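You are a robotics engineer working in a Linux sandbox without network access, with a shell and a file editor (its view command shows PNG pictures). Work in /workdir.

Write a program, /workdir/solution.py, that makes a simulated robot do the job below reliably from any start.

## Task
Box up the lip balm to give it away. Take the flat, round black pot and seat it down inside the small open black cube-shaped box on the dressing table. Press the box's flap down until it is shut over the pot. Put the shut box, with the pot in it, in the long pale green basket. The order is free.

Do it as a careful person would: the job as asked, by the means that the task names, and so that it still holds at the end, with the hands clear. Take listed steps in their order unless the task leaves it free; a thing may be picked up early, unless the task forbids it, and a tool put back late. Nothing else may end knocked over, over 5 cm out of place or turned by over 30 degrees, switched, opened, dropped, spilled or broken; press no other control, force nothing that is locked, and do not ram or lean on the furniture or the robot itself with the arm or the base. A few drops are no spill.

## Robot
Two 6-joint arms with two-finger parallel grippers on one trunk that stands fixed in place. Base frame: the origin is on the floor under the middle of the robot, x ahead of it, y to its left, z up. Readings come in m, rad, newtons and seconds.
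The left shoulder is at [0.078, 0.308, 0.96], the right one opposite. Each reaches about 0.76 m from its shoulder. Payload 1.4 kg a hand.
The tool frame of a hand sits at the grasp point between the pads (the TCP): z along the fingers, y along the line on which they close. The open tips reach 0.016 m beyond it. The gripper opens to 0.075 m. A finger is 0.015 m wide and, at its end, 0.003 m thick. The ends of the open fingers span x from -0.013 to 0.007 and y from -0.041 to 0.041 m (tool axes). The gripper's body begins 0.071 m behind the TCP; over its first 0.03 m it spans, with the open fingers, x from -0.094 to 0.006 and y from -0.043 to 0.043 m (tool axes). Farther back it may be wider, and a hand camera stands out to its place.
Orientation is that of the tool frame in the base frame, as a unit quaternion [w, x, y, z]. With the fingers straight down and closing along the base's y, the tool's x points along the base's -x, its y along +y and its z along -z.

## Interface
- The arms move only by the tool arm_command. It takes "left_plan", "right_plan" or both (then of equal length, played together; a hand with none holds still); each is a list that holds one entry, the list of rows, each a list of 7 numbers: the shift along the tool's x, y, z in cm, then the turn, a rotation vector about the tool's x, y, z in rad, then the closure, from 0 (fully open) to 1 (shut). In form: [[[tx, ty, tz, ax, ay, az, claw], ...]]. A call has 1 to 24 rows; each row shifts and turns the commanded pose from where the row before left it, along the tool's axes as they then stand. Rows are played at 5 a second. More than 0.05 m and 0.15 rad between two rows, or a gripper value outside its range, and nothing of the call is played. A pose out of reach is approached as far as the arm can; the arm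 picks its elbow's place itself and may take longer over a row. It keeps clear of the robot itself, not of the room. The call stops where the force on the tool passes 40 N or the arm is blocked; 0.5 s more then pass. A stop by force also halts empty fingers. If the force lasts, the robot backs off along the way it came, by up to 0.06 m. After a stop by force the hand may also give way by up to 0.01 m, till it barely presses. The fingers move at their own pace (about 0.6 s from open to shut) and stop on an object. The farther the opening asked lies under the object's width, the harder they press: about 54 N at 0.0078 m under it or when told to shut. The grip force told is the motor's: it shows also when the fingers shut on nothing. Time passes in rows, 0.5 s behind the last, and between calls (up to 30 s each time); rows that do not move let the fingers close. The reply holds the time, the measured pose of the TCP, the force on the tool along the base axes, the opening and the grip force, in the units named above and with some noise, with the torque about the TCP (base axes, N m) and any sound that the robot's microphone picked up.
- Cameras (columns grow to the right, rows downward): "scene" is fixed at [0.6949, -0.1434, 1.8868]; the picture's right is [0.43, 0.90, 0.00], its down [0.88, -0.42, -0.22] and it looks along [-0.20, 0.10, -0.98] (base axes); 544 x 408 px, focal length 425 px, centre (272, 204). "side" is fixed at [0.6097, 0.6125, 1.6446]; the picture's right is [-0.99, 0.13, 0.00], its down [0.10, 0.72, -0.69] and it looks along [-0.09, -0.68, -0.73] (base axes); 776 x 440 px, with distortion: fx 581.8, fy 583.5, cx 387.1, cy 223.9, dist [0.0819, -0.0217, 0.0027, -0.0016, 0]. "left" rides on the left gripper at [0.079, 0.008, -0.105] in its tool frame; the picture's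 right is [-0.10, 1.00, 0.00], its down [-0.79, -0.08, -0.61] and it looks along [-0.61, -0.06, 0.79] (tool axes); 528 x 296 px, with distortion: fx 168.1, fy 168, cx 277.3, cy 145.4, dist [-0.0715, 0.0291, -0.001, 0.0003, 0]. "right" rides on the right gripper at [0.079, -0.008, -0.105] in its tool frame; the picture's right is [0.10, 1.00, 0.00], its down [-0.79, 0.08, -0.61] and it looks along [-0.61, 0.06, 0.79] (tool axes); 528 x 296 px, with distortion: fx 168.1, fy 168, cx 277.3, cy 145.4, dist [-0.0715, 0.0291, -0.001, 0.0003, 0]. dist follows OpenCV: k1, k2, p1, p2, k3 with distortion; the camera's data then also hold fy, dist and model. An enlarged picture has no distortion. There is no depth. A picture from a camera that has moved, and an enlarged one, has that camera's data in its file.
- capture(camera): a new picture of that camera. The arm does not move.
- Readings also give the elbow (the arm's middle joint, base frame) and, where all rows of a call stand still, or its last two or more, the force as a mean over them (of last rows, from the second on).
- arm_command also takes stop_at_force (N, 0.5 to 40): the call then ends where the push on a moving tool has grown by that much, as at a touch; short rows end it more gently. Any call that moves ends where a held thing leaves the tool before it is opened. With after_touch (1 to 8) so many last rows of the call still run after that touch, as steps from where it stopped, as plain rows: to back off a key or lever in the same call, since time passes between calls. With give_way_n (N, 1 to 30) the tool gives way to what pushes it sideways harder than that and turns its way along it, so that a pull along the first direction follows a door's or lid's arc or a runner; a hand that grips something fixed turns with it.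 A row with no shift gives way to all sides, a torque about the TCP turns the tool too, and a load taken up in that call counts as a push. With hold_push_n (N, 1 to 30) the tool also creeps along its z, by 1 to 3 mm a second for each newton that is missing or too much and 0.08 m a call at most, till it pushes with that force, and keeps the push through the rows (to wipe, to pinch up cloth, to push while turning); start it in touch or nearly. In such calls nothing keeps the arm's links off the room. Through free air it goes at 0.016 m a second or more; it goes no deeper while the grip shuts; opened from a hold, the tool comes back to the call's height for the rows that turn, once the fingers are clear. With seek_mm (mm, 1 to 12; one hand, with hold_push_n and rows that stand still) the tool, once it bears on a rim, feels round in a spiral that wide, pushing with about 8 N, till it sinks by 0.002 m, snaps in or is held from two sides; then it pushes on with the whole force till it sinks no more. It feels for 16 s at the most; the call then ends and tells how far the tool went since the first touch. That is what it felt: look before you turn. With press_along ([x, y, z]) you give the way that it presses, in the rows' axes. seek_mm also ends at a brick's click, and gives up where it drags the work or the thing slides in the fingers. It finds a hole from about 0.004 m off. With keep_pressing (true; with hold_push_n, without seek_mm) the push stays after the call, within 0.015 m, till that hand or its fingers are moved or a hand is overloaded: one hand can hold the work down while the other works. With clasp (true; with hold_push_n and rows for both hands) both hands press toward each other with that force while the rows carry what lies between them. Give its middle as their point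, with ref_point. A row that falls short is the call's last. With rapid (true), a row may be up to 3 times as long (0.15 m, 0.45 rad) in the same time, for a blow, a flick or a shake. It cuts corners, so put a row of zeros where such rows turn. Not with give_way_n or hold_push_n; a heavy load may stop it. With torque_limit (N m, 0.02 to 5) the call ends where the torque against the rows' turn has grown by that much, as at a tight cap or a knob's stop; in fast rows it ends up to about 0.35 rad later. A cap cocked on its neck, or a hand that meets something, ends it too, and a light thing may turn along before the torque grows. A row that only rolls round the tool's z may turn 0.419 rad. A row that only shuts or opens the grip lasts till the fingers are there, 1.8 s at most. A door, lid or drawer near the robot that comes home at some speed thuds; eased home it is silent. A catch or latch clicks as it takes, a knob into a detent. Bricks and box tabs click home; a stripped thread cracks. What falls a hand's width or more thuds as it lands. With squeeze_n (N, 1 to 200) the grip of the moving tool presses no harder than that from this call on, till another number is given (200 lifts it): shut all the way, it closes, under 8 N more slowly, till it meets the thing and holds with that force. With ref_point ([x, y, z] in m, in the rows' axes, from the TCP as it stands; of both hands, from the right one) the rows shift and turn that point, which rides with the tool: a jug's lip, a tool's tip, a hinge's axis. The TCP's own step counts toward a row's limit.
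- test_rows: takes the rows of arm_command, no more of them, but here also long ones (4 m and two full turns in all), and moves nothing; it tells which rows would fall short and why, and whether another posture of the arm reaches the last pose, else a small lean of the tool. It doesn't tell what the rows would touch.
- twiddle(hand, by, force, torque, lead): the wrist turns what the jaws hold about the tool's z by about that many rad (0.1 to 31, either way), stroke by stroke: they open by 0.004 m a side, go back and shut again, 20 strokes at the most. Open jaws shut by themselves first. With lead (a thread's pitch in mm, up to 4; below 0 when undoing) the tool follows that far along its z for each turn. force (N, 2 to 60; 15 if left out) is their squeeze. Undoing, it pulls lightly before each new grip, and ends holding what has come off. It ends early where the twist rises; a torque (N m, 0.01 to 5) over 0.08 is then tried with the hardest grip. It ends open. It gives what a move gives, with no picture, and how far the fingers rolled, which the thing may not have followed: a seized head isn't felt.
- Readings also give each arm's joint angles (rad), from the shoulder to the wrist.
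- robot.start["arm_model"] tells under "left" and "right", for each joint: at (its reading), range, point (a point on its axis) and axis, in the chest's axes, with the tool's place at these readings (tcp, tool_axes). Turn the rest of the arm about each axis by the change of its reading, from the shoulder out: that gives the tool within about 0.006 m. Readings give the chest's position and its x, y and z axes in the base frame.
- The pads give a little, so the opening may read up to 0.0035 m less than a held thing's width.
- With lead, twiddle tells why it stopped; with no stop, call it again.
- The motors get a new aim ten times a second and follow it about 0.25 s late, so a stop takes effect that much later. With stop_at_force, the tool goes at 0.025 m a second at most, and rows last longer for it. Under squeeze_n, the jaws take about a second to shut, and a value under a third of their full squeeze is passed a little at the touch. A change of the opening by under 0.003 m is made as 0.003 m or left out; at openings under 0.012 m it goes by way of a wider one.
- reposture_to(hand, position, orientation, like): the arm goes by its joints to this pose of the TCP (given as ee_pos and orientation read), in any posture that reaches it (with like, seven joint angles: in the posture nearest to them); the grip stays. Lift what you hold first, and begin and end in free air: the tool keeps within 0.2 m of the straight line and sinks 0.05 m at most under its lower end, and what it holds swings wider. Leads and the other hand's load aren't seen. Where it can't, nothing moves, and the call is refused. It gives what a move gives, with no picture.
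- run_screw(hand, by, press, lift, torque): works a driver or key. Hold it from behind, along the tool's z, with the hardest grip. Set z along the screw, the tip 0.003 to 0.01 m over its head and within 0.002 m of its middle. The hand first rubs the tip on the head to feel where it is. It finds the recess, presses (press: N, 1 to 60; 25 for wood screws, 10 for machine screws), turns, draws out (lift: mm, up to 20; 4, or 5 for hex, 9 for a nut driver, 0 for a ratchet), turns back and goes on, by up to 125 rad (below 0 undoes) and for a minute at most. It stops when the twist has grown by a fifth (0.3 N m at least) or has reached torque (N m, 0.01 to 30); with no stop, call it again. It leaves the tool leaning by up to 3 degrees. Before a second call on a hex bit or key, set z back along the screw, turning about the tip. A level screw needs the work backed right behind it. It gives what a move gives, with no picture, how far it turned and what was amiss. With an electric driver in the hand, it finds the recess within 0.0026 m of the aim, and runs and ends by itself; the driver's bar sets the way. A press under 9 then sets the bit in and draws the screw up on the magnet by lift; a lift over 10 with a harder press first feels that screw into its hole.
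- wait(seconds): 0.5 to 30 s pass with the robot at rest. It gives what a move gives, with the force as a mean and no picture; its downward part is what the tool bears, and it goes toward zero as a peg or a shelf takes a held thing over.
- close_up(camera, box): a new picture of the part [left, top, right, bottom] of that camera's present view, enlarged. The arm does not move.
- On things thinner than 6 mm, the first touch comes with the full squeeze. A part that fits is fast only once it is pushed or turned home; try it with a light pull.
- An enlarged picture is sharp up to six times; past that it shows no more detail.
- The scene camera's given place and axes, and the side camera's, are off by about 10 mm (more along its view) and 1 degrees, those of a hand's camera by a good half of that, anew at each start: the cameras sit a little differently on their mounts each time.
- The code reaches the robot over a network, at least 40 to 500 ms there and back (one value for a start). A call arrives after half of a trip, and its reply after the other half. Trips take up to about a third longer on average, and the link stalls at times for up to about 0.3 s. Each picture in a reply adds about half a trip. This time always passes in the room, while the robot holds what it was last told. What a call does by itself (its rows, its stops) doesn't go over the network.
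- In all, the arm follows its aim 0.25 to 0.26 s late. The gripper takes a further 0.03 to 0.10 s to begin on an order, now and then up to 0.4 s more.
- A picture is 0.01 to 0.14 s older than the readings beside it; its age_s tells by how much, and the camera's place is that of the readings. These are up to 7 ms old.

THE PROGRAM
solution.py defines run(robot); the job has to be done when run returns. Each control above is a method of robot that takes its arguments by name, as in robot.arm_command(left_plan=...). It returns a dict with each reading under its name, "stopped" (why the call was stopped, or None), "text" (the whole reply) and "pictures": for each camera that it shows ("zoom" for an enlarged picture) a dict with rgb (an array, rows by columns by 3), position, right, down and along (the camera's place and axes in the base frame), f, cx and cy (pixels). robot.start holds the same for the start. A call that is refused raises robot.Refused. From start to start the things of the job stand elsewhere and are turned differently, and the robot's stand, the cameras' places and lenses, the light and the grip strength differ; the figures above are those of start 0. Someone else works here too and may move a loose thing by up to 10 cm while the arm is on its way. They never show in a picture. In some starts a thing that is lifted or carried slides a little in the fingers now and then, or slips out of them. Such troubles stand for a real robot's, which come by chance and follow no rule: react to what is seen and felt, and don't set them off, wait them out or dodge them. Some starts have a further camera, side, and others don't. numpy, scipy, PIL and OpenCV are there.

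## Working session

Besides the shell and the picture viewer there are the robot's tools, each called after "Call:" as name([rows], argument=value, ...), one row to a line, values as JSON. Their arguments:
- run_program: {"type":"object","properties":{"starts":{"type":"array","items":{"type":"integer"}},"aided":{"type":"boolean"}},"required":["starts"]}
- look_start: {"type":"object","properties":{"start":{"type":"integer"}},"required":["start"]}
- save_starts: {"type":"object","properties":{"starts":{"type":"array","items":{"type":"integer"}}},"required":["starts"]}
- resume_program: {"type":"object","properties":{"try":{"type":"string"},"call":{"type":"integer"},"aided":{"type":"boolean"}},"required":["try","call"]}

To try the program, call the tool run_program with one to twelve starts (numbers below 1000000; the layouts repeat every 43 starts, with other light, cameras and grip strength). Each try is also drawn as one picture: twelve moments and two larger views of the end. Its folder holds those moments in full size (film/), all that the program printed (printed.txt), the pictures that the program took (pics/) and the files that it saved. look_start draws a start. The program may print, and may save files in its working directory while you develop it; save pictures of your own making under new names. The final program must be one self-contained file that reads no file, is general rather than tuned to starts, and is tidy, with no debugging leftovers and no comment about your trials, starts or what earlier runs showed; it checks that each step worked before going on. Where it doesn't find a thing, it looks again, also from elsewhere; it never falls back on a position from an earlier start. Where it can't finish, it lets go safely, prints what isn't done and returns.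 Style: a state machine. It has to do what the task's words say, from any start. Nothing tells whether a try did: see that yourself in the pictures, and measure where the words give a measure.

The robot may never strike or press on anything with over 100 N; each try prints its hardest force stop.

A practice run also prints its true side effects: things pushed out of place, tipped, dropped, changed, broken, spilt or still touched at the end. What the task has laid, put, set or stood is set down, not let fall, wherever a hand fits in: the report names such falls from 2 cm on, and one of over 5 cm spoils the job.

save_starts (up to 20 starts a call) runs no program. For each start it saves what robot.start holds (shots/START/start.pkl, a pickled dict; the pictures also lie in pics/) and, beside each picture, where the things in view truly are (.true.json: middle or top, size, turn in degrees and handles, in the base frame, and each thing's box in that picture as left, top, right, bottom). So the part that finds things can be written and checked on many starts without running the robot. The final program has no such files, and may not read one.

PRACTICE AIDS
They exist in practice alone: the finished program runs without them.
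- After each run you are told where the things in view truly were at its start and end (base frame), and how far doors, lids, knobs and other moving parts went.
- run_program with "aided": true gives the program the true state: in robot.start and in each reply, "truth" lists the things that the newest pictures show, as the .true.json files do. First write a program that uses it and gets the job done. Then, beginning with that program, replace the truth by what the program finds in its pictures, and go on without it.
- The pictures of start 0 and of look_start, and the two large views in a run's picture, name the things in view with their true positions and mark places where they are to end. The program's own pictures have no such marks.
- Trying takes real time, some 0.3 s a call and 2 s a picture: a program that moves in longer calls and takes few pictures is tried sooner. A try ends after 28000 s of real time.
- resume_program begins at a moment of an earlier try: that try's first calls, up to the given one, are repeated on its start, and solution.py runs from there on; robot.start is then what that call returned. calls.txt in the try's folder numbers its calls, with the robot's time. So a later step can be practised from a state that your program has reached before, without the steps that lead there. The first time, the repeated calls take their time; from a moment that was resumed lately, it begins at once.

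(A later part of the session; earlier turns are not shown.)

View /workdir/v/a.png

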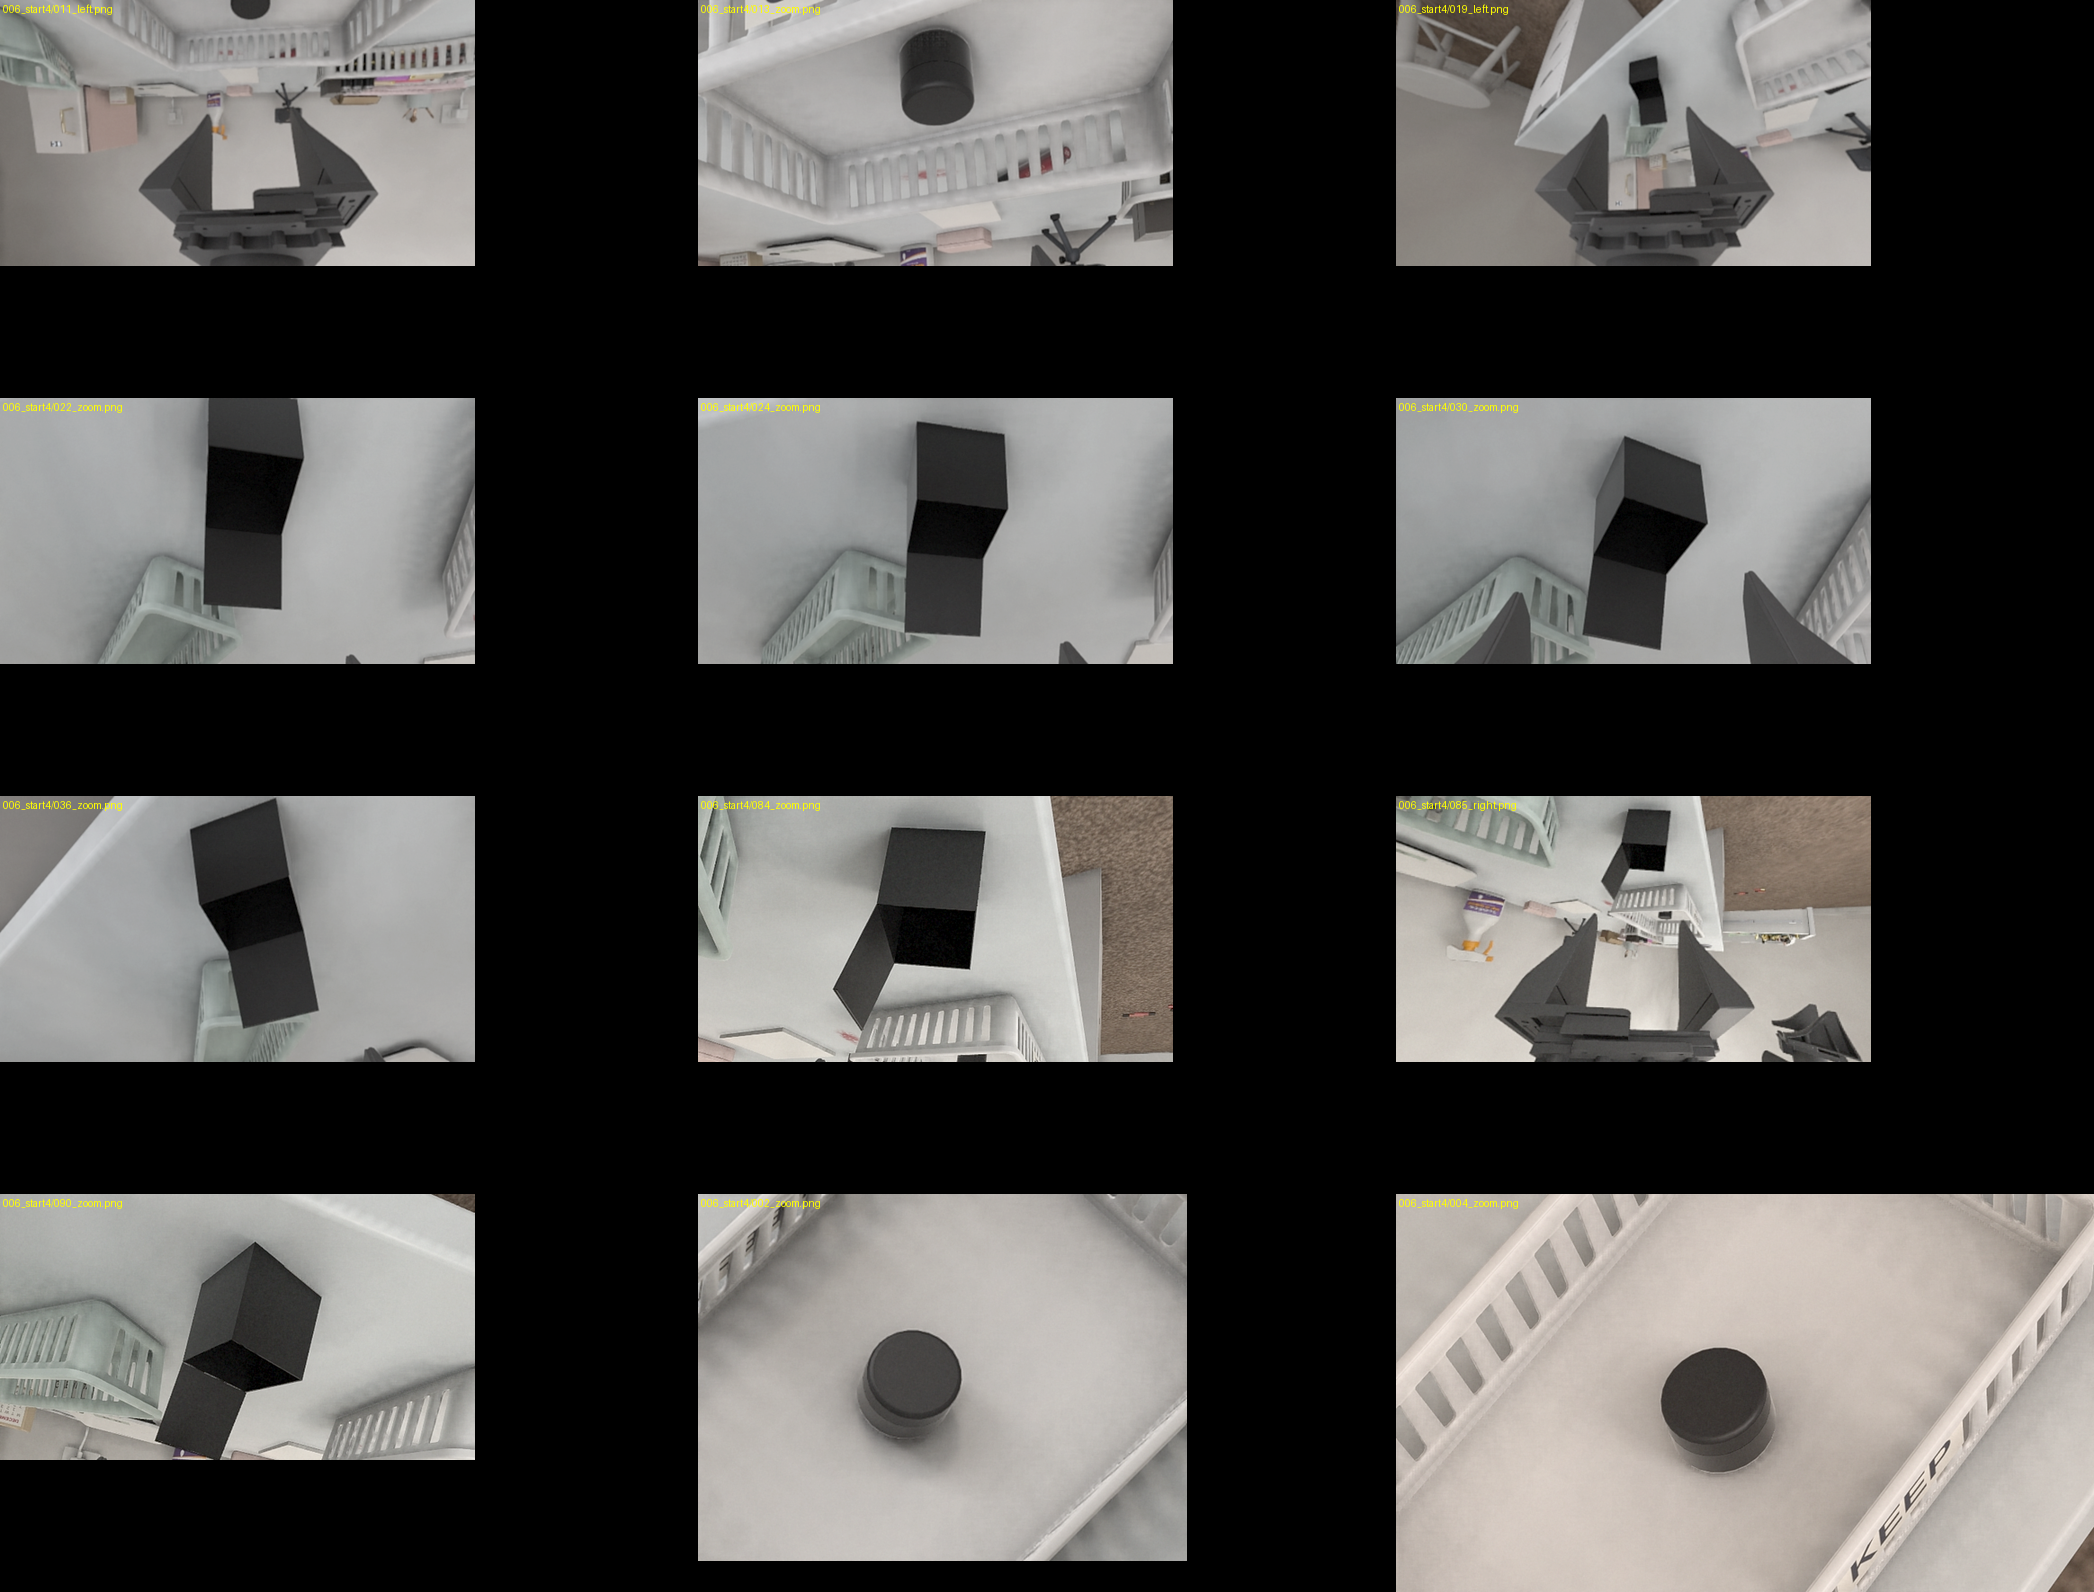

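```bash
cd /workdir; python3 -c "
import pickle,numpy as np
for s in (0,5,17,30,42):
    st=pickle.load(open(f'shots/{s}/start.pkl','rb'))
    print(s,st['chest position'],st['left_joint angles'],st['left_orientation'],st['left_ee_pos'],st['right_ee_pos'])
print(st.keys()); print({k:v for k,v in st['pictures']['left'].items() if k!='rgb'})
st,log,jl=pickle.load(open('runs/006_start4/log.pkl','rb'))
for c,t,r,s in log[8:10]:
    print(c,t,{k:v for k,v in r['pictures'].get('zoom',{}).items() if k!='rgb'}, r['text'][:400])
print(log[9][3]['text']); print(log[9][2]['truth'])
print(np.ptp([pickle.load(open(f'shots/{s}/start.pkl','rb'))['chest position'] for s in range(43)],axis=0))
"
```

```text
0 [-0.0001, 0.0001, 0.96] [-0.436, 0.098, 0.0, 1.733, 1.316, 1.581, -0.438] [-0.004, 0.0, 1.0, 0.004] [0.2841, 0.4273, 0.9779] [0.2885, -0.168, 0.9817]
5 [0.0002, 0.0, 0.9599] [-0.494, 0.089, 0.0, 1.737, 1.312, 1.583, -0.492] [-0.001, -0.001, 1.0, 0.007] [0.2762, 0.4425, 0.9791] [0.2894, -0.1649, 1.0179]
17 [0.0, 0.0002, 0.96] [-0.48, 0.091, 0.0, 1.648, 1.403, 1.58, -0.48] [-0.003, 0.0, 1.0, 0.004] [0.2775, 0.4376, 1.0009] [0.2892, -0.167, 0.9815]
30 [0.0001, -0.0002, 0.9601] [-0.588, 0.086, 0.0, 1.735, 1.326, 1.583, -0.59] [-0.005, 0.001, 1.0, 0.003] [0.2595, 0.4647, 0.9811] [0.3043, -0.1346, 0.9821]
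42 [0.0002, -0.0, 0.9598] [-0.564, 0.091, 0.0, 1.55, 1.496, 1.58, -0.559] [0.0, -0.002, 1.0, 0.005] [0.2637, 0.4578, 1.0256] [0.3012, -0.1422, 0.9819]
dict_keys(['stopped', 'text', 't', 'left_ee_pos', 'left_orientation', 'left_contact_force', 'left_moment', 'left_grip_width', 'left_finger_force', 'left_joint angles', 'left_elbow', 'right_ee_pos', 'right_orientation', 'right_contact_force', 'right_moment', 'right_grip_width', 'right_finger_force', 'right_joint angles', 'right_elbow', 'chest position', 'chest axes', 'pictures', 'arm_model'])
{'position': array([0.1848, 0.465 , 1.1299]), 'right': array([0.0941, 0.9955, 0.0112]), 'down': array([ 0.7864, -0.0812,  0.6123]), 'along': array([ 0.6105, -0.0489, -0.7905]), 'f': 168.1, 'cx': 277.3, 'cy': 145.4, 'fy': 168.0, 'dist': array([-0.0715,  0.0291, -0.001 ,  0.0003,  0.    ]), 'model': 'radial', 'age_s': 0.029}
left pot {'position': array([0.4701, 0.2885, 0.8703]), 'right': array([0.2455, 0.9681, 0.05  ]), 'down': array([ 0.0461, -0.0632,  0.9969]), 'along': array([ 0.9683, -0.2424, -0.0602]), 'f': 368.1, 'cx': 270.5, 'cy': 332.0, 'age_s': 0.027} 2.19 times; it has an f, cx and cy of its own
left pot {'position': array([0.4904, 0.2103, 0.9096]), 'right': array([-0.2697,  0.9627,  0.0229]), 'down': array([0.2232, 0.0393, 0.974 ]), 'along': array([ 0.9367,  0.2677, -0.2254]), 'f': 372.9, 'cx': 271.8, 'cy': 336.7, 'age_s': 0.022} 2.22 times; it has an f, cx and cy of its own
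t: 16.6
left_ee_pos: [0.6134, 0.2452, 0.8794]
left_orientation: [0.333, -0.17, 0.927, 0.04]
left_contact_force: [-6.7, 2.0, -0.9]
left_moment: [0.0, -0.05, -0.05]
left_grip_width: 0.0749
left_finger_force: 0.0
left_joint angles: [0.15, 0.754, 0.0, 1.285, 0.471, 1.852, 0.422]
left_elbow: [0.2589, 0.2701, 1.1522]
right_ee_pos: [0.3197, -0.1, 0.9824]
right_orientation: [0.003, 0.0, 1.0, -0.001]
right_contact_force: [0.3, 0.4, 0.9]
right_moment: [0.02, 0.02, -0.04]
right_grip_width: 0.0749
right_finger_force: 0.0
right_joint angles: [0.585, 0.349, 0.0, 1.403, 1.384, 1.576, 0.586]
right_elbow: [0.152, -0.2391, 1.2081]
left joints allow a turn about the tool's z of: [2.443, -1.571]
chest position: [-0.0001, -0.0001, 0.9598]
chest axes: [[1.0, 0.0, 0.0], [0.0, 1.0, 0.0], [0.0, 0.0, 1.0]]
[{'name': 'lip balm pot', 'centre': [0.63, 0.25, 0.764], 'size': [0.037, 0.037, 0.023], 'yaw': -90.0, 'tilt': 0, 'foot_top_z': [0.752, 0.775]}, {'name': 'lip balm box', 'centre': [0.557, 0.004, 0.77], 'size': [0.043, 0.043, 0.04], 'yaw': -114.0, 'tilt': 0, 'foot_top_z': [0.75, 0.79]}, {'name': 'lip balm box flap', 'centre': [0.581, -0.007, 0.813], 'handles': [[0.586, -0.009, 0.834]], 'moves': 'turns', 'axis': [0.41, 0.91, 0.0], 'pivot': [0.577, -0.005, 0.792], 'now': 105.0, 'shut_open': [0.0, 170.0]}, {'name': 'give away basket', 'top': [0.714, -0.15, 0.752], 'size': [0.233, 0.061], 'yaw': 131.0}, {'name': 'balm pot lid', 'centre': [0.63, 0.25, 0.774], 'size': [0.037, 0.037, 0.011], 'yaw': -90.0, 'tilt': 0, 'foot_top_z': [0.769, 0.779]}, {'name': 'keep basket', 'centre': [0.63, 0.25, 0.778], 'size': [0.256, 0.176, 0.056], 'yaw': -90.0, 'tilt': 0, 'foot_top_z': [0.75, 0.806], 'handles': [[0.63, 0.375, 0.804], [0.63, 0.125, 0.804]]}, {'name': 'round liquid lipstick', 'centre': [0.796, 0.298, 0.758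], 'size': [0.017, 0.017, 0.066], 'yaw': -139.0, 'tilt': 90, 'foot_top_z': [0.748, 0.768]}, {'name': 'round liquid lipstick wand cap', 'centre': [0.81, 0.282, 0.758], 'size': [0.017, 0.017, 0.086], 'yaw': -139.0, 'tilt': 90, 'foot_top_z': [0.748, 0.768]}, {'name': 'lipstick carton flap', 'centre': [0.809, 0.398, 0.832], 'handles': [[0.797, 0.397, 0.832]], 'moves': 'turns', 'axis': [-0.07, 1.0, 0.0], 'pivot': [0.821, 0.399, 0.832], 'now': -0.0, 'shut_open': [0.0, 170.0]}, {'name': 'lipstick carton', 'centre': [0.809, 0.398, 0.792], 'size': [0.024, 0.024, 0.078], 'yaw': -86.0, 'tilt': 0, 'foot_top_z': [0.752, 0.831]}, {'name': 'lipstick bullet', 'centre': [0.8, 0.42, 0.808], 'moves': 'slides', 'axis': [0.0, 0.0, 1.0], 'now': -0.0, 'shut_open': [0.0, 0.016]}, {'name': 'clear-topped lipstick cap', 'centre': [0.8, 0.42, 0.803], 'size': [0.019, 0.019, 0.047], 'yaw': -86.0, 'tilt': 0, 'foot_top_z': [0.779, 0.826]}, {'name': 'lipstick twist barrel', 'centre': [0.8, 0.42, 0.8], 'handles': [[0.8, 0.42, 0.8]], 'moves': 'turns', 'axis': [0.0, 0.0, 1.0], 'pivot': [0.8, 0.42, 0.779], 'now': -0.0, 'shut_open': [0.0, 360.0]}, {'name': 'lipstick carton flap', 'centre': [0.836, 0.4, 0.832], 'handles': [[0.823, 0.399, 0.832]], 'moves': 'turns', 'axis': [-0.07, 1.0, 0.0], 'pivot': [0.848, 0.4, 0.832], 'now': -0.0, 'shut_open': [0.0, 170.0]}, {'name': 'clear-topped lipstick cap', 'centre': [0.799, 0.439, 0.803], 'size': [0.019, 0.019, 0.047], 'yaw': -86.0, 'tilt': 0, 'foot_top_z': [0.779, 0.826]}, {'name': 'lipstick twist barrel', 'centre': [0.799, 0.439, 0.8], 'handles': [[0.799, 0.439, 0.8]], 'moves': 'turns', 'axis': [0.0, 0.0, 1.0], 'pivot': [0.799, 0.439, 0.779], 'now': -0.0, 'shut_open': [0.0, 360.0]}]
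[0.0004 0.0004 0.0004]
```

```bash
mkdir -p /workdir/src && cd /workdir/src && cat > 10_geom.py <<'EOF'
"""Box up the lip balm: pot into the box, flap shut, box into the green basket.

The scene camera gives a map of the table. Each hand camera ties its arm to that
map at the thing to be handled. A planner picks the hand, the grip and the way,
and a state machine (class Job) runs the steps and checks each one.
Poses are 4 x 4 matrices; lengths are in metres and angles in radians.
"""
from collections import namedtuple

import cv2
import numpy as np
from scipy.spatial.transform import Rotation

TABLE = 0.75
POT_RADIUS, POT_HEIGHT = 0.0185, 0.027
BOX_HALF, BOX_HEIGHT, FLAP_LENGTH = 0.0216, 0.0416, 0.0435
FLAP_OPEN = np.radians(105)
BASKET_HEIGHT, BASKET_FLOOR = 0.056, 0.002
GREEN_HALF, WHITE_HALF = np.array([0.1275, 0.0415]), np.array([0.128, 0.088])
FULL_OPENING = 0.075


class Trouble(Exception):
    """A step did not work out; the job is surveyed anew."""


# ------------------------------------------------------------------ geometry

def turn(axis, angle):
    """Rotation matrices about axis 0, 1 or 2, for any array of angles."""
    angle = np.asarray(angle, float)
    i, j = (axis + 1) % 3, (axis + 2) % 3
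    R = np.zeros(angle.shape + (3, 3))
    R[..., axis, axis] = 1
    R[..., i, i] = R[..., j, j] = np.cos(angle)
    R[..., j, i], R[..., i, j] = np.sin(angle), -np.sin(angle)
    return R


def frame(R, p):
    p = np.asarray(p, float)
    T = np.zeros(np.broadcast_shapes(R.shape[:-2], p.shape[:-1]) + (4, 4))
    T[..., :3, :3], T[..., :3, 3], T[..., 3, 3] = R, p, 1
    return T


def upright(x, y, z, yaw):
    return frame(turn(2, yaw), np.stack(np.broadcast_arrays(x, y, z), -1))


def moved(T, shift):
    return frame(T[..., :3, :3], T[..., :3, 3] + shift)


def raised(T, height):
    return moved(T, [0, 0, height])


def inverse(T):
    R = np.swapaxes(T[..., :3, :3], -1, -2)
    return frame(R, -(R @ T[..., :3, 3:])[..., 0])


def carry(T, points):
    """Points (n x 3) of the frame T, seen from outside it."""
    return points @ np.swapaxes(T[..., :3, :3], -1, -2) + T[..., None, :3, 3]


def from_step(step):
    return frame(Rotation.from_rotvec(step[3:6]).as_matrix(), step[:3])


def to_step(T):
    return np.r_[T[:3, 3], Rotation.from_matrix(T[:3, :3]).as_rotvec()]


def yaw_of(T):
    return np.arctan2(T[..., 1, 0], T[..., 0, 0])


def wrap(angle, period=2 * np.pi):
    return (angle + period / 2) % period - period / 2


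def tool_axes(heading, pitch):
    """Fingers leaning from straight down toward `heading`, closing level."""
    return turn(2, heading) @ turn(1, -np.asarray(pitch)) @ np.diag([-1.0, 1, -1])


def straight(start, end, step=0.01):
    """Poses along the straight line after `start`, up to `end`."""
    change = to_step(inverse(start) @ end)
    count = int(max(np.linalg.norm(change[:3]) / step, np.linalg.norm(change[3:]) / 0.07)) + 1
    return np.array([start @ from_step(change * (i + 1) / count) for i in range(count)])


def grid(*axes):
    return [a.ravel() for a in np.meshgrid(*axes, indexing="ij")]


def corners(x, y, z):
    return np.stack(grid(x, y, z), 1).astype(float)


def slopes(function, x, step=1e-5):
    """A function's value at x and its Jacobian there."""
    value = function(x)
    return value, np.stack([(function(x + d) - value) / step for d in np.eye(len(x)) * step], 1)


# -------------------------------------------------------------------- shapes
# A shape is a list of convex parts. Flat parts have a normal, since they look
# pale when seen edge on. The box's hinge lies on its +x side.

Part = namedtuple("Part", "points normal", defaults=[None])
HINGE = np.array([0.0211, 0, BOX_HEIGHT])
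# Sections of a finger: z, front x, back x, inner and outer y beyond half the opening.
FINGER = np.array([[16, 6.6, -4, 0.1, 2.8], [13, 6.8, -8.5, 0, 3.3], [-11, 6.8, -27.2, 0.4, 7.5],
                   [-38, 7.1, -54.1, 2.7, 18.5], [-62, 7.1, -94, 2.7, 28]]) / 1000
FINGERTIP = np.array([0.0068, 0, 0.016])


def flap_axes(angle):
    """From the hinge along the flap, and out of its outer face."""
    return (np.array([-np.cos(angle), 0, np.sin(angle)]),
            np.array([np.sin(angle), 0, np.cos(angle)]))


def box_shape(angle):
    sides = [-BOX_HALF, BOX_HALF]
    wall = corners([BOX_HALF], sides, [0, BOX_HEIGHT - 0.0005])
    parts = [Part(wall @ R.T, R[:, 0]) for R in turn(2, np.arange(4) * np.pi / 2)]
    parts.append(Part(corners(sides, sides, [BOX_HEIGHT - 0.0005])))
    along, out = flap_axes(angle)
    flap = HINGE + corners([-0.001, FLAP_LENGTH], sides, [-0.0004, 0.0004]) @ np.array(
        [along, [0, 1, 0], out])
    return parts + [Part(flap, out), Part(flap, -out)]


def pot_shape(_=None):
    rim = turn(2, np.arange(40) * np.pi / 20)[:, :, 0]
    rings = [(0.0018, 0), (0.0006, 0.0012), (0, 0.017), (0, POT_HEIGHT - 0.0012), (0.001, POT_HEIGHT)]
    return [Part(np.vstack([rim * (POT_RADIUS - less) + [0, 0, z] for less, z in rings]))]


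def finger_sections(opening, side):
    return np.array([corners([front, back], [side * (opening / 2 + inner), side * (opening / 2 + outer)], [z])
                     for z, front, back, inner, outer in FINGER])


def finger_shape(opening, roots=False):
    spans = [(0, 3), (2, 4), (3, 5)][:3 if roots else 2]
    return [Part(np.vstack(finger_sections(opening, side)[a:b])) for side in (-1, 1) for a, b in spans]


def gripper_shape(opening):
    body = Part(corners([-0.094, 0.004], [-0.05, 0.05], [-0.09, -0.056]))
    return finger_shape(opening, roots=True) + [body]


def placed(T, shape):
    return [Part(carry(T, part.points)) for part in shape]


EOF
cat > 20_vision.py <<'EOF'
# -------------------------------------------------------------------- vision

Fit = namedtuple("Fit", "pose angle doubt hits share")


def camera_pose(picture):
    axes = np.array([picture["right"], picture["down"], picture["along"]]).T
    return frame(Rotation.from_matrix(axes).as_matrix(), picture["position"])


class View:
    """A picture without distortion, in which the things sought are dark."""

    def __init__(self, picture, pose):
        self.rgb, self.pose, self.back = picture["rgb"], pose, inverse(pose)
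        self.f, self.centre = picture["f"], np.array([picture["cx"], picture["cy"]]) - 0.5
        self.tone = cv2.GaussianBlur(self.rgb.astype("f").mean(2), (0, 0), 0.6)

    def project(self, points):
        local = points @ self.back[:3, :3].T + self.back[:3, 3]
        return self.centre + self.f * local[..., :2] / np.maximum(local[..., 2:], 0.01)

    def on_level(self, pixels, z):
        """Where the rays through these pixels meet the level z."""
        flat = (np.asarray(pixels, float) - self.centre) / self.f
        rays = flat @ self.pose[:3, :2].T + self.pose[:3, 2]
        return self.pose[:3, 3] + rays * (z - self.pose[2, 3]) / rays[..., 2:]

    def sample(self, image, pixels, outside=np.nan):
        pixels = pixels.astype("f")
        return cv2.remap(image, pixels[..., 0], pixels[..., 1], cv2.INTER_LINEAR, borderValue=outside)

    def hull(self, points):
        """The outline of convex points: their order, its corners and outward normals."""
        pixels = self.project(points)
        order = cv2.convexHull(pixels.astype("f"), returnPoints=False)[:, 0]
        sides = pixels[np.roll(order, -1)] - pixels[order]
        return order, pixels[order], sides[:, ::-1] * [1, -1] / (np.hypot(*sides.T)[:, None] + 1e-9)

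    def paint(self, parts, margin=0):
        mask = np.zeros(self.tone.shape, "u1")
        for part in parts:
            cv2.fillConvexPoly(mask, np.round(self.hull(part.points)[1] * 8).astype("i4"), 1, shift=3)
        return cv2.dilate(mask, np.ones((2 * margin + 1,) * 2, "u1"))

    def darkness(self):
        return np.clip((0.5 - self.tone / np.percentile(self.tone, 75)) / 0.2, 0, 1).astype("f")


def outline(view, shape, pose, covered):
    """Points on the shape's free outline: as weights of its corners, and their normals."""
    eye = carry(inverse(pose), view.pose[None, :3, 3])[0]
    points = carry(pose, np.vstack([part.points for part in shape]))
    seen, first = [], 0
    for part in shape:
        sight = eye - part.points.mean(0)
        facing = 1 if part.normal is None else part.normal @ sight / np.linalg.norm(sight)
        if facing > 0.1:
            seen.append((first, facing > 0.25, *view.hull(points[first:first + len(part.points)])))
        first += len(part.points)
    weights, normals = [], []
    for first, _, order, hull, out in seen:
        lengths = np.hypot(*(np.roll(hull, -1, 0) - hull).T)
        ends = np.cumsum(lengths)
        run = np.arange(2, ends[-1], max(3, ends[-1] / 150))
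        side = np.searchsorted(ends, run)
        left = ((ends[side] - run) / lengths[side])[:, None]
        own = np.eye(len(points))[first + order]
        weight = left * own[side] + (1 - left) * np.roll(own, -1, 0)[side]
        beyond = view.project(weight @ points) + 3.5 * out[side]
        free = view.sample(covered, beyond[None], 1)[0] == 0
        for other, dark, _, other_hull, other_out in seen:
            if dark and other != first:
                free &= ((beyond[:, None] - other_hull) * other_out).sum(2).max(1) > 2.5
        weights.append(weight[free])
        normals.append(out[side][free])
    return np.vstack(weights), np.vstack(normals)


def find_edges(view, pixels, normals, reach):
    """How far along each normal the picture turns from dark to light, and whether it does."""
    steps = np.arange(-reach - 5, reach + 5.01, 0.5)
    rays = pixels[:, None] + normals[:, None] * steps[:, None]
    sideways = (normals[:, ::-1] * [1, -1])[:, None]
    profile = sum(view.sample(view.tone, rays + k * sideways) for k in (-1, 0, 1)) / 3
    i = np.arange(10, len(steps) - 10)
    rise = np.nan_to_num((profile[:, i + 2] - profile[:, i - 2]) / (profile[:, i - 5] + 25), nan=-1)
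    best = i[(rise * np.exp(-0.5 * (steps[i] / reach) ** 2)).argmax(1)]
    window = np.nan_to_num(np.take_along_axis(profile, best[:, None] + np.arange(-9, 10), 1))
    dark, light = window[:, :3].mean(1), window[:, -3:].mean(1)
    lit = (window[:, 3:-3] - dark[:, None]) / np.maximum(light - dark, 1)[:, None]
    fine = 3 - (lit.sum(1) - (lit[:, 0] + lit[:, -1]) / 2) / 2
    return steps[best] + fine + 0.25, (light > 1.6 * dark + 8) & (abs(fine) < 1) & (window.min(1) > 0)


def match(view, shape, pose, covered, spread, scales=(1,)):
    """Slide the shape over the picture to where it is dark inside and light around."""
    dark = np.where(covered, 0.5, view.darkness()).astype("f")
    dark = cv2.copyMakeBorder(dark, *[60] * 4, cv2.BORDER_CONSTANT, value=0.5)
    eye, best = view.pose[:3, 3], (-np.inf, pose)
    for scale in scales:
        trial = moved(pose, (pose[:3, 3] - eye) * (scale - 1))
        hulls = [view.hull(part.points)[1] for part in placed(trial, shape)]
        low = np.vstack(hulls).min(0).astype(int) - 10
        size = np.vstack(hulls).max(0).astype(int) + 11 - low
        if (size[::-1] > dark.shape).any():
            continue
        inside = np.zeros(size[::-1], "u1")
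        for hull in hulls:
            cv2.fillConvexPoly(inside, np.round((hull - low) * 8).astype("i4"), 1, shift=3)
        around = cv2.dilate(inside, np.ones((15, 15), "u1")) - inside
        pattern = inside / inside.sum() - around / around.sum()
        scores = cv2.matchTemplate(dark, pattern.astype("f"), cv2.TM_CCORR)
        pitch = (trial[:3, 3] - eye) @ view.pose[:3, 2] / view.f
        shifts = (np.indices(scores.shape)[::-1].transpose(1, 2, 0) - 60 - low) * pitch
        scores = scores - 0.03 * (shifts ** 2).sum(2) / spread ** 2
        peak = np.unravel_index(scores.argmax(), scores.shape)
        if scores[peak] > best[0]:
            best = scores[peak], moved(trial, view.pose[:3, :2] @ shifts[peak])
    return best


def fit(view, shape_at, pose, angle, spread, covered, reaches=(10, 5, 2.5, 2.5)):
    """Lay a shape's outline on the picture's edges. `spread` tells how freely the pose
    (shift and turn in its own axes) and the shape's one free measure may change."""
    spread, x = np.array(spread, float), np.zeros(7)
    shape = shape_at(angle)
    rest = np.vstack([part.points for part in shape])

    def pixels_at(x):
        points = rest if x[6] == 0 else np.vstack([part.points for part in shape_at(angle + x[6])])
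        return view.project(carry(pose @ from_step(x), weights @ points))

    for reach in reaches:
        weights, normals = outline(view, shape_at(angle + x[6]), pose @ from_step(x), covered)
        if len(weights) < 12:
            return None
        start = pixels_at(x)
        offsets, clear = find_edges(view, start, normals, reach)
        for scale in (reach, reach / 2, reach / 4, reach / 5):
            miss, J = slopes(lambda x: ((pixels_at(x) - start) * normals).sum(1) - offsets, x)
            trust = clear / (1 + (miss / scale) ** 2) ** 2
            certainty = J.T * trust @ J + np.diag(spread ** -2)
            x = x - np.linalg.solve(certainty, J.T @ (trust * miss) + x / spread ** 2)
    hits = int((clear & (abs(miss) < 0.9)).sum())
    return Fit(pose @ from_step(x), angle + x[6], np.linalg.inv(certainty)[:6, :6], hits, hits / len(miss))


def enlarge(robot, camera, pose, point, span):
    """A close-up about `span` high around a point, for a camera at `pose`."""
    lens = robot.start["pictures"][camera]
    size = np.array(lens["rgb"].shape[1::-1])
    local = carry(inverse(pose), np.array([point]))[0]
    local[2] = max(local[2], 0.03)
    half = size / 2 * np.clip(span * lens["f"] / local[2] / size[1], 1 / 6, 0.98)
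    middle = np.clip([lens["cx"], lens["cy"]] + lens["f"] * local[:2] / local[2], half, size - half)
    box = [int(v) for v in np.r_[middle - half, middle + half]]
    return robot.close_up(camera=camera, box=box)["pictures"]["zoom"]


EOF
cat > 30_arm.py <<'EOF'
# ----------------------------------------------------------------------- arm

UPPER_ARM, FOREARM, FOREARM_BEND = 0.264, np.hypot(0.245, 0.06), np.arctan2(0.06, 0.245)
WRIST_TO_TCP = np.array([0.044, 0, 0.1663])
JOINT_LOW = np.array([-2.58, -1.535, 0.035, -1.535, 0.035, -2.059])
JOINT_HIGH = np.array([3.01, 2.059, 3.054, 1.535, 3.106, 2.059])
# How far each joint trails its command, going down and going up.
JOINT_LAG = np.array([[-4, -14, -12, -8, -5, -5], [4, 14, 6, 8, 5, 5]]) / 1000


class Arm:
    """One arm with its gripper and camera, moved in the map's frame.

    `error` holds six joint offsets and a shift that turn the readings into the
    true pose on the map; a Kalman filter learns them from what the camera sees."""

    def __init__(self, robot, name):
        self.robot, self.name = robot, name
        self.side = 1 if name == "left" else -1
        self.base = np.array(robot.start["chest position"]) + [0.06, 0.3 * self.side, 0]
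        self.read(robot.start)
        self.aim = self.forward(self.q)
        self.lead, self.lag = np.zeros(6), JOINT_LAG.copy()
        self.closure, self.squeeze = 0.0, 200
        self.home = self.q.copy()
        self.mount = inverse(self.aim) @ camera_pose(robot.start["pictures"][name])
        self.calibrated = False
        self.error, self.seen_at = np.zeros(9), None
        self.doubt = np.diag([0.015, 0.02, 0.02, 0.03, 0.03, 0.03, 0.02, 0.02, 0.004]) ** 2

    def read(self, reply):
        self.q = np.array(reply[self.name + "_joint angles"])[[0, 1, 3, 4, 5, 6]]
        self.opening = reply[self.name + "_grip_width"]
        self.reply = reply

    def forward(self, q):
        q = np.moveaxis(q, -1, 0)
        R = turn(2, -self.side * q[0])
        p = self.base + R @ [0.02, 0, 0]
        for angle, link in ((q[1], [0, 0, UPPER_ARM]), (q[2] - np.pi / 2, [0.245, 0, 0.06]),
                            (q[3] - np.pi / 2, [0, 0, -0.074])):
            R = R @ turn(1, angle)
            p = p + R @ link
        R = R @ turn(0, self.side * (q[4] - np.pi / 2)) @ turn(2, self.side * q[5]) @ tool_axes(0, 0)
        return frame(R, p + R @ WRIST_TO_TCP)

    def backward(self, T):
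        """Joint angles for poses, and the room (m) left to the arm's limits; below 0 is out of reach."""
        R = T[..., :3, :3]
        wrist = T[..., :3, 3] - R @ WRIST_TO_TCP - self.base
        swing = np.arctan2(wrist[..., 1], wrist[..., 0])
        M = turn(2, -swing) @ R @ tool_axes(0, 0)
        tilt = np.arctan2(M[..., 0, 2], M[..., 2, 2])
        out = np.hypot(wrist[..., 0], wrist[..., 1]) - 0.02 + 0.074 * np.sin(tilt)
        up = wrist[..., 2] + 0.074 * np.cos(tilt)
        span = np.hypot(out, up)
        bend = np.arccos(np.clip((span ** 2 - UPPER_ARM ** 2 - FOREARM ** 2) / (2 * UPPER_ARM * FOREARM), -1, 1))
        shoulder = np.arctan2(out, up) - np.arctan2(FOREARM * np.sin(bend), UPPER_ARM + FOREARM * np.cos(bend))
        elbow = bend + FOREARM_BEND
        q = np.stack([-self.side * swing, shoulder, elbow, tilt + np.pi - shoulder - elbow,
                      np.pi / 2 - self.side * np.arcsin(np.clip(M[..., 1, 2], -1, 1)),
                      self.side * np.arctan2(M[..., 1, 0], M[..., 1, 1])], -1)
        slack = np.minimum(q - JOINT_LOW, JOINT_HIGH - q).min(-1)
        return q, np.minimum(UPPER_ARM + FOREARM - 0.003 - span, 0.2 * (slack - 0.05))

    def pose_at(self, q, error=None):
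        error = self.error if error is None else error
        return moved(self.forward(q + error[:6]), error[6:])

    def joints_for(self, T):
        q, room = self.backward(moved(T, -self.error[6:]))
        return q - self.error[:6], room

    @property
    def pose(self):
        return self.pose_at(self.q)

    def command(self, aims, **options):
        """Send tool poses, as the arm itself reckons them, row by row."""
        for first in range(0, len(aims), 24):
            rows = []
            for aim in aims[first:first + 24]:
                step = to_step(inverse(self.aim) @ aim)
                rows.append([*(step * [100, 100, 100, 1, 1, 1]).tolist(), self.closure])
                self.aim = aim
            self.read(self.robot.arm_command(**{self.name + "_plan": [rows]}, **options))
            if self.reply["stopped"]:
                self.aim, self.lead = self.forward(self.q), np.zeros(6)
                raise Trouble(f"the {self.name} arm was stopped: {self.reply['stopped']}")

    def run_joints(self, goals, pace=0.03):
        """Go through joint angles, leading each moving joint by what it trails."""
        rows, last = [], self.q
        for goal in goals:
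            change = goal - last
            self.lead = np.where(abs(change) < 3e-4, self.lead, np.where(change > 0, self.lag[1], self.lag[0]))
            travel = np.linalg.norm(self.forward(goal)[:3, 3] - self.forward(last)[:3, 3])
            count = int(max(abs(change).sum() / 0.16, travel / pace)) + 1
            rows += [last + change * (i + 1) / count + self.lead for i in range(count)]
            last = goal
        aims, previous = [], self.aim
        for aim in self.forward(np.array(rows)):
            step = to_step(inverse(previous) @ aim)
            too_long = np.linalg.norm(step[:3]) > 0.048 or np.linalg.norm(step[3:]) > 0.145
            aims += list(straight(previous, aim, 0.03)) if too_long else [aim]
            previous = aim
        self.command(aims + [previous] * 2)
        self.lead = rows[-1] - self.q
        return change

    def follow(self, poses, pace=0.03):
        goals, room = self.joints_for(poses)
        if room.min() < -0.003:
            raise Trouble(f"a pose is out of the {self.name} arm's reach")
        self.run_joints(goals, pace)

    def line(self, goal, step=0.01):
        self.follow(straight(self.pose, goal, step))

    def trim(self, target, point, level=0.0007, height=0.0015, tries=6):
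        """Bring a point of the tool onto a target. The wrist does most, as the big joints stick."""
        for _ in range(tries):
            now, J = slopes(lambda q: carry(self.pose_at(q), point[None])[0], self.q)
            miss = target - now
            if np.hypot(*miss[:2]) < level and abs(miss[2]) < height:
                return True
            weight = np.array([1, 1, level / height]) / level
            freedom = np.array([0, 0.02, 0.002, 0.02, 0.02, 0])
            for _ in range(2):
                A = J * weight[:, None] * freedom
                change = freedom * np.linalg.solve(A.T @ A + np.eye(6), A.T @ (miss * weight))
                tiny = abs(change) < [1, 0.002, 0.003, 0.001, 0.001, 1]
                freedom[tiny] = change[tiny] = 0
            if not change.any():
                break
            self.run_joints([self.q + change])
            for joint in np.flatnonzero(change):
                way = int(change[joint] > 0)
                self.lag[way, joint] = np.clip(self.lead[joint] / JOINT_LAG[way, joint], 0.4, 1.8) * JOINT_LAG[way, joint]
        return False

    def grip(self, opening, squeeze=200):
        self.closure = float(np.clip(1 - opening / FULL_OPENING, 0, 1))
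        self.command([self.aim] * 8, squeeze_n=squeeze)

    def view(self, point, span):
        """A close-up of a point (in the tool's frame), seen in the tool's frame."""
        return View(enlarge(self.robot, self.name, self.mount, point, span), self.mount)

    def calibrate(self):
        """Find how the camera really sits, from the open fingers against a light ground."""
        view = self.view([-0.008, 0, -0.003], 0.1)
        nothing = np.zeros(view.tone.shape, "u1")
        shape = finger_shape(self.opening)
        roots = view.paint([Part(np.vstack(finger_sections(self.opening, side)[3:])) for side in (-1, 1)], 3)

        def from_camera(_):
            return placed(inverse(self.mount), shape)

        _, pose = match(view, from_camera(0), self.mount, nothing, 0.02, (0.9, 0.95, 1, 1.05, 1.1))
        found = fit(view, from_camera, pose, 0, [0.02] * 3 + [0.007] * 3 + [1e-6], roots, (14, 8, 4, 2.5, 2.5))
        if found and found.share > 0.55:
            self.mount = self.mount @ inverse(found.pose) @ self.mount
            self.calibrated = True
        return found

    def learn(self, found, pose, spread):
        """Square a thing's pose in the tool's frame with its pose on the map, known to
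        `spread`. Returns its bettered pose and whether it stood where it was thought to."""
        if self.seen_at is not None:
            change = abs(self.q - self.seen_at)
            self.doubt += np.diag(np.r_[0.002 + 0.03 * change, [0.0005 + 0.008 * change[:3].sum()] * 3]) ** 2
        self.seen_at = self.q
        miss, J = slopes(lambda e: to_step(inverse(pose) @ self.pose_at(self.q, e) @ found.pose), self.error)
        own = J @ self.doubt @ J.T + found.doubt + np.diag([0.0002] * 3 + [0.008] * 3) ** 2
        mapped = np.diag(spread) ** 2
        in_place = miss @ np.linalg.solve(own + mapped, miss) < 40
        if not in_place:
            mapped = np.diag([0.1, 0.1, 0, 0, 0, 3]) ** 2
        gain = np.linalg.inv(own + mapped)
        self.error = self.error - self.doubt @ J.T @ gain @ miss
        self.doubt = self.doubt - self.doubt @ J.T @ gain @ J @ self.doubt
        return pose @ from_step(mapped @ gain @ miss), in_place


EOF
cd .. && cat > t_fit.py <<'EOF'
exec(''.join(open('src/'+f).read() for f in ('10_geom.py','20_vision.py','30_arm.py')))
import pickle,time,glob
np.set_printoptions(precision=2,suppress=True,linewidth=200)
def draw(view,shape,pose,covered):
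    im=(255*(view.rgb/255)**.6).astype('u1').copy()
    w,n=outline(view,shape,pose,covered); P=view.project(carry(pose,w@np.vstack([p.points for p in shape]))); o,c=find_edges(view,P,n,2.5)
    for p,oo,cc in zip(P,o,c): cv2.circle(im,(int(p[0]+.5),int(p[1]+.5)),1,(0,255,0) if cc and abs(oo)<.9 else (255,0,0) if cc else (0,100,255),-1)
    return im
def mont(ims,fn,n=3):
    w=max(i.shape[1] for i in ims);h=max(i.shape[0] for i in ims); M=np.zeros((h*((len(ims)+n-1)//n),w*n,3),'u1')
    for i,im in enumerate(ims): M[h*(i//n):h*(i//n)+im.shape[0],w*(i%n):w*(i%n)+im.shape[1]]=im
    cv2.imwrite(fn,M[...,::-1])
class R: pass
if __name__=='__main__':
  ims=[]
  for f in sorted(glob.glob('runs/008_*/log.pkl')):
    st,log,jl=pickle.load(open(f,'rb')); rb=R(); rb.start=st
    for h in('left','right'):
        a=Arm(rb,h); cam,tag,r,s=[l for l in log if l[0]==h][0]; a.read(s); m0=a.mount.copy()
        rb.close_up=lambda **k:r
        t=time.time(); F=a.calibrate(); print(f,h,F.hits,'%.2f'%F.share,to_step(inverse(m0)@a.mount)*[1000,1000,1000,57,57,57],'%.2f'%(time.time()-t), np.abs(a.backward(a.forward(a.q))[0]-a.q).max(), (a.forward(a.q)[:3,3]-s[h+'_ee_pos'])*1000)
  for run in('006_start4','006_start13'):
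    st,log,jl=pickle.load(open(f'runs/{run}/log.pkl','rb')); rb=R(); rb.start=st; arms={h:Arm(rb,h) for h in('left','right')}
    for k,(cam,tag,r,s) in enumerate(log):
        if tag not in('box','pot') or cam not in arms: continue
        a=arms[cam]; a.read(s); T={t['name']:t for t in r['truth']}
        v=View(r['pictures']['zoom'],a.mount)
        if tag=='box': b=T['lip balm box']; M=upright(*b['centre'][:2],.75,np.radians(b['yaw']+90)); sh=box_shape
        else: M=upright(*T['lip balm pot']['centre'][:2],.752,0); sh=pot_shape
        cov=v.paint(gripper_shape(a.opening),12); t=time.time()
        sc,P=match(v,sh(FLAP_OPEN),inverse(a.pose)@M,cov,.03,(.9,.95,1,1.05,1.1))
        F=fit(v,sh,P,FLAP_OPEN,[.03]*3+[.07,.07,.15 if tag=='box' else 1e-4,.05],cov)
        if F is None: print('none'); continue
        pre=to_step(inverse(M)@a.pose@F.pose)
        M2,okk=a.learn(F,M,[.001,.001,0,0,0,.01 if tag=='box' else 10])
        print(run,k,cam,tag,'%.2f'%sc,F.hits,'%.2f'%F.share,'fl %.1f'%np.degrees(F.angle),pre*[1000,1000,1000,57,57,57],np.sqrt(np.diag(F.doubt))*[1000,1000,1000,57,57,57],okk,'%.2f'%(time.time()-t))
        ims.append(draw(v,sh(F.angle),F.pose,cov))
  mont(ims[:20],'v/a.png',4)
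EOF
python3 t_fit.py
```

```text
runs/008_start0/log.pkl left 112 0.53 [0. 0. 0. 0. 0. 0.] 0.08 4.440892098500626e-16 [-0.14 -0.13 -0.11]
runs/008_start0/log.pkl right 189 0.81 [-1.1   1.32 -0.65  0.34 -0.04 -0.14] 0.07 5.551115123125783e-16 [-0.31 -0.15 -1.03]
runs/008_start1/log.pkl left 193 0.88 [-6.12  1.06 -8.52  0.52 -0.06 -0.13] 0.07 1.7763568394002505e-15 [-0.04 -0.17  0.45]
runs/008_start1/log.pkl right 189 0.86 [ 5.13 -3.93  4.28  0.02 -0.03  0.09] 0.07 6.661338147750939e-16 [-0.09 -0.34 -0.05]
runs/008_start18/log.pkl left 209 0.85 [-3.46  7.5  13.54 -0.58 -0.22 -0.6 ] 0.07 1.7763568394002505e-15 [ 0.19 -0.31  0.59]
runs/008_start18/log.pkl right 201 0.86 [0.15 0.69 8.49 0.15 0.1  0.41] 0.07 1.1102230246251565e-16 [ 0.03 -0.04  0.37]
runs/008_start8/log.pkl left 224 0.94 [ 0.78  1.49  7.36 -0.17 -0.21 -0.56] 0.07 4.440892098500626e-16 [-0.11 -0.15 -0.36]
runs/008_start8/log.pkl right 193 0.81 [-3.    0.9   9.09 -0.17 -0.45 -0.57] 0.07 1.1102230246251565e-15 [-0.14  0.07 -0.31]
runs/008_start9/log.pkl left 205 0.89 [-4.11  0.1   0.13  0.16  0.15  0.09] 0.07 4.440892098500626e-16 [ 0.39 -0.59  0.85]
runs/008_start9/log.pkl right 190 0.82 [ 0.2   1.91 -0.41 -0.13 -0.16 -0.23] 0.07 8.881784197001252e-16 [ 0.42 -0.85 -0.8 ]
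006_start4 6 left pot 0.32 45 1.00 fl 105.0 [ -3.01  -0.51 -15.44  -0.56   2.91   0.  ] [1.04 0.32 0.73 0.94 1.8  0.01] True 0.04
006_start4 8 left pot 0.93 101 0.96 fl 105.0 [ 1.85  1.79 -0.86  0.29  1.76 -0.  ] [0.68 0.22 0.41 0.62 0.92 0.01] True 0.03
006_start4 9 left pot 0.91 96 0.90 fl 105.0 [-3.23 -0.94  2.49  0.36  0.18  0.  ] [0.57 0.27 0.4  0.82 1.41 0.01] True 0.04
006_start4 10 left box 0.91 202 0.93 fl 105.3 [-2.45 -0.5   3.61  0.31  0.26  1.09] [0.41 0.17 0.27 0.23 0.72 0.2 ] True 0.06
006_start4 12 left box 0.85 179 0.95 fl 105.4 [-0.17 -2.05  2.61 -0.33 -0.05  0.42] [0.53 0.21 0.3  0.29 0.81 0.2 ] True 0.07
006_start4 13 left box 0.93 213 0.97 fl 105.2 [ 0.49 -0.36 -0.45 -0.54  0.12  0.12] [0.44 0.18 0.25 0.23 0.61 0.2 ] True 0.06
006_start4 14 left box 0.96 217 0.99 fl 105.3 [ 0.79  3.45 -0.2   0.42 -0.16 -0.04] [0.29 0.16 0.31 0.22 0.72 0.21] True 0.06
006_start4 15 left box 0.94 227 0.88 fl 104.5 [-0.71 -3.97  1.15 -0.25  0.48 -0.36] [0.24 0.15 0.23 0.17 0.43 0.18] True 0.06
006_start4 16 left box 0.96 220 0.99 fl 106.0 [ 1.51  0.99 -1.64 -0.54 -0.73  0.7 ] [0.49 0.14 0.22 0.2  0.61 0.2 ] True 0.07
006_start4 17 left box 0.94 215 0.97 fl 105.6 [ 0.08  3.35 -1.46  0.53  0.41  0.25] [0.46 0.16 0.26 0.22 0.72 0.2 ] True 0.07
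006_start4 18 left box 0.80 177 0.98 fl 105.2 [-0.07 -4.54  1.86 -0.16  0.29  0.16] [0.45 0.18 0.22 0.24 0.64 0.2 ] True 0.06
006_start4 22 right box 0.88 223 0.99 fl 104.8 [ 0.03 -1.13 13.82  1.93  0.85 -2.9 ] [0.15 0.19 0.21 0.27 0.24 0.19] True 0.06
006_start4 24 right box 0.73 194 0.81 fl 105.3 [-11.48  -1.2   -0.73  -0.36   0.9   -0.1 ] [0.28 0.18 0.17 0.19 0.35 0.13] True 0.07
006_start4 25 right box 0.93 203 0.94 fl 105.2 [ 0.79 -0.72  1.41 -0.07 -0.28 -0.66] [0.33 0.21 0.2  0.25 0.45 0.3 ] True 0.07
006_start4 26 right box 0.51 94 1.00 fl 105.0 [ 9.87  7.33 -0.14  0.89 -0.33 -0.05] [0.28 0.98 0.47 0.9  0.37 0.51] True 0.04
006_start4 27 right box 0.90 157 0.99 fl 104.5 [-6.63 -3.8   0.29 -0.26 -0.11  0.27] [0.24 0.37 0.41 0.46 0.54 0.41] True 0.05
006_start4 28 right box 0.82 150 0.92 fl 105.1 [ 7.87  2.74 -0.41  0.92 -0.23  0.01] [0.2  0.52 0.26 0.53 0.3  0.29] True 0.05
006_start4 29 right box 0.71 114 0.97 fl 104.8 [-7.02 -2.71  1.38 -0.7  -0.17 -0.03] [0.34 0.6  0.44 0.74 0.56 0.52] True 0.04
006_start4 30 right box 0.57 90 0.97 fl 105.4 [ 3.8   1.53 -0.35 -1.12  0.71  0.59] [0.42 0.93 1.06 0.92 0.62 0.59] True 0.05
006_start13 6 left pot 0.69 70 0.97 fl 105.0 [ 6.98  1.37 -2.8  -0.33  0.55 -0.  ] [0.81 0.23 0.48 0.81 1.77 0.01] True 0.03
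006_start13 8 left pot 0.93 95 0.96 fl 105.0 [-0.62 -1.32  0.97 -0.3  -0.23  0.  ] [0.72 0.29 0.4  0.66 0.98 0.01] True 0.03
006_start13 9 left pot 0.94 94 0.92 fl 105.0 [-2.76 -0.44 -0.41 -0.35 -0.36 -0.  ] [0.58 0.23 0.4  0.7  1.44 0.01] True 0.03
006_start13 10 left box 0.90 201 0.81 fl 104.9 [-2.39 -2.14  2.54 -0.78  0.4  -0.16] [0.18 0.26 0.24 0.25 0.26 0.17] True 0.05
006_start13 12 left box 0.84 200 0.98 fl 104.9 [-1.32  1.73  0.1   0.28  0.48 -0.08] [0.12 0.14 0.3  0.16 0.41 0.25] True 0.05
006_start13 13 left box 0.95 211 1.00 fl 105.0 [ 0.41 -1.62  0.93 -0.02  0.05  0.14] [0.19 0.19 0.2  0.28 0.39 0.28] True 0.05
006_start13 14 left box 0.91 206 0.81 fl 105.0 [ 2.17  1.14 -1.25 -0.14 -0.16  0.06] [0.19 0.19 0.29 0.17 0.26 0.17] True 0.05
006_start13 15 left box 0.91 207 0.98 fl 105.1 [-4.22  2.2  -0.84  0.57  0.5  -0.32] [0.2  0.12 0.22 0.19 0.46 0.26] True 0.05
006_start13 16 left box 0.87 113 0.94 fl 105.0 [-0.35 -4.6   2.69 -1.02  0.18  0.12] [0.36 1.04 0.46 0.72 0.35 0.52] True 0.04
006_start13 17 left box 0.75 109 0.70 fl 105.0 [ 1.74  0.09 -0.59  0.05 -0.16  0.22] [0.37 0.96 0.52 0.88 0.43 0.3 ] True 0.03
006_start13 18 left box 0.88 164 0.93 fl 105.5 [-0.97  1.48 -0.14  0.17 -0.25  0.17] [0.18 0.59 0.31 0.55 0.27 0.26] True 0.05
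006_start13 22 right box 0.68 176 0.86 fl 105.2 [17.82 -3.41  6.26 -1.1  -1.35  2.87] [0.41 0.15 0.18 0.21 0.6  0.45] True 0.06
006_start13 24 right box 0.88 169 0.94 fl 105.0 [-2.52 -2.61  1.63 -0.1  -0.78  0.48] [0.2  0.55 0.25 0.51 0.29 0.28] True 0.05
006_start13 25 right box 0.87 174 0.82 fl 105.0 [ 1.52  0.49 -0.34  0.01 -0.36  0.4 ] [0.26 0.71 0.29 0.52 0.3  0.24] True 0.05
006_start13 26 right box 0.60 129 0.70 fl 105.1 [ 1.37  4.28 -2.81  0.2  -0.2   0.38] [0.47 0.18 0.3  0.26 0.73 0.46] True 0.05
006_start13 27 right box 0.91 177 0.98 fl 105.0 [-0.68 -4.53  1.16  0.05 -0.11 -0.03] [0.24 0.33 0.32 0.35 0.34 0.25] True 0.05
006_start13 28 right box 0.81 169 0.76 fl 105.9 [ 0.92  3.31  0.68 -0.    0.13 -0.05] [0.26 0.16 0.18 0.24 0.53 0.35] True 0.06
006_start13 29 right box 0.85 158 0.98 fl 105.1 [ 0.15 -2.42 -1.11  0.01 -0.22  0.18] [0.25 0.44 0.33 0.42 0.35 0.26] True 0.05
006_start13 30 right box 0.84 166 0.80 fl 104.9 [-1.69 -1.76 -0.16  0.16  0.14 -0.14] [0.23 0.33 0.34 0.33 0.31 0.22] True 0.05
```

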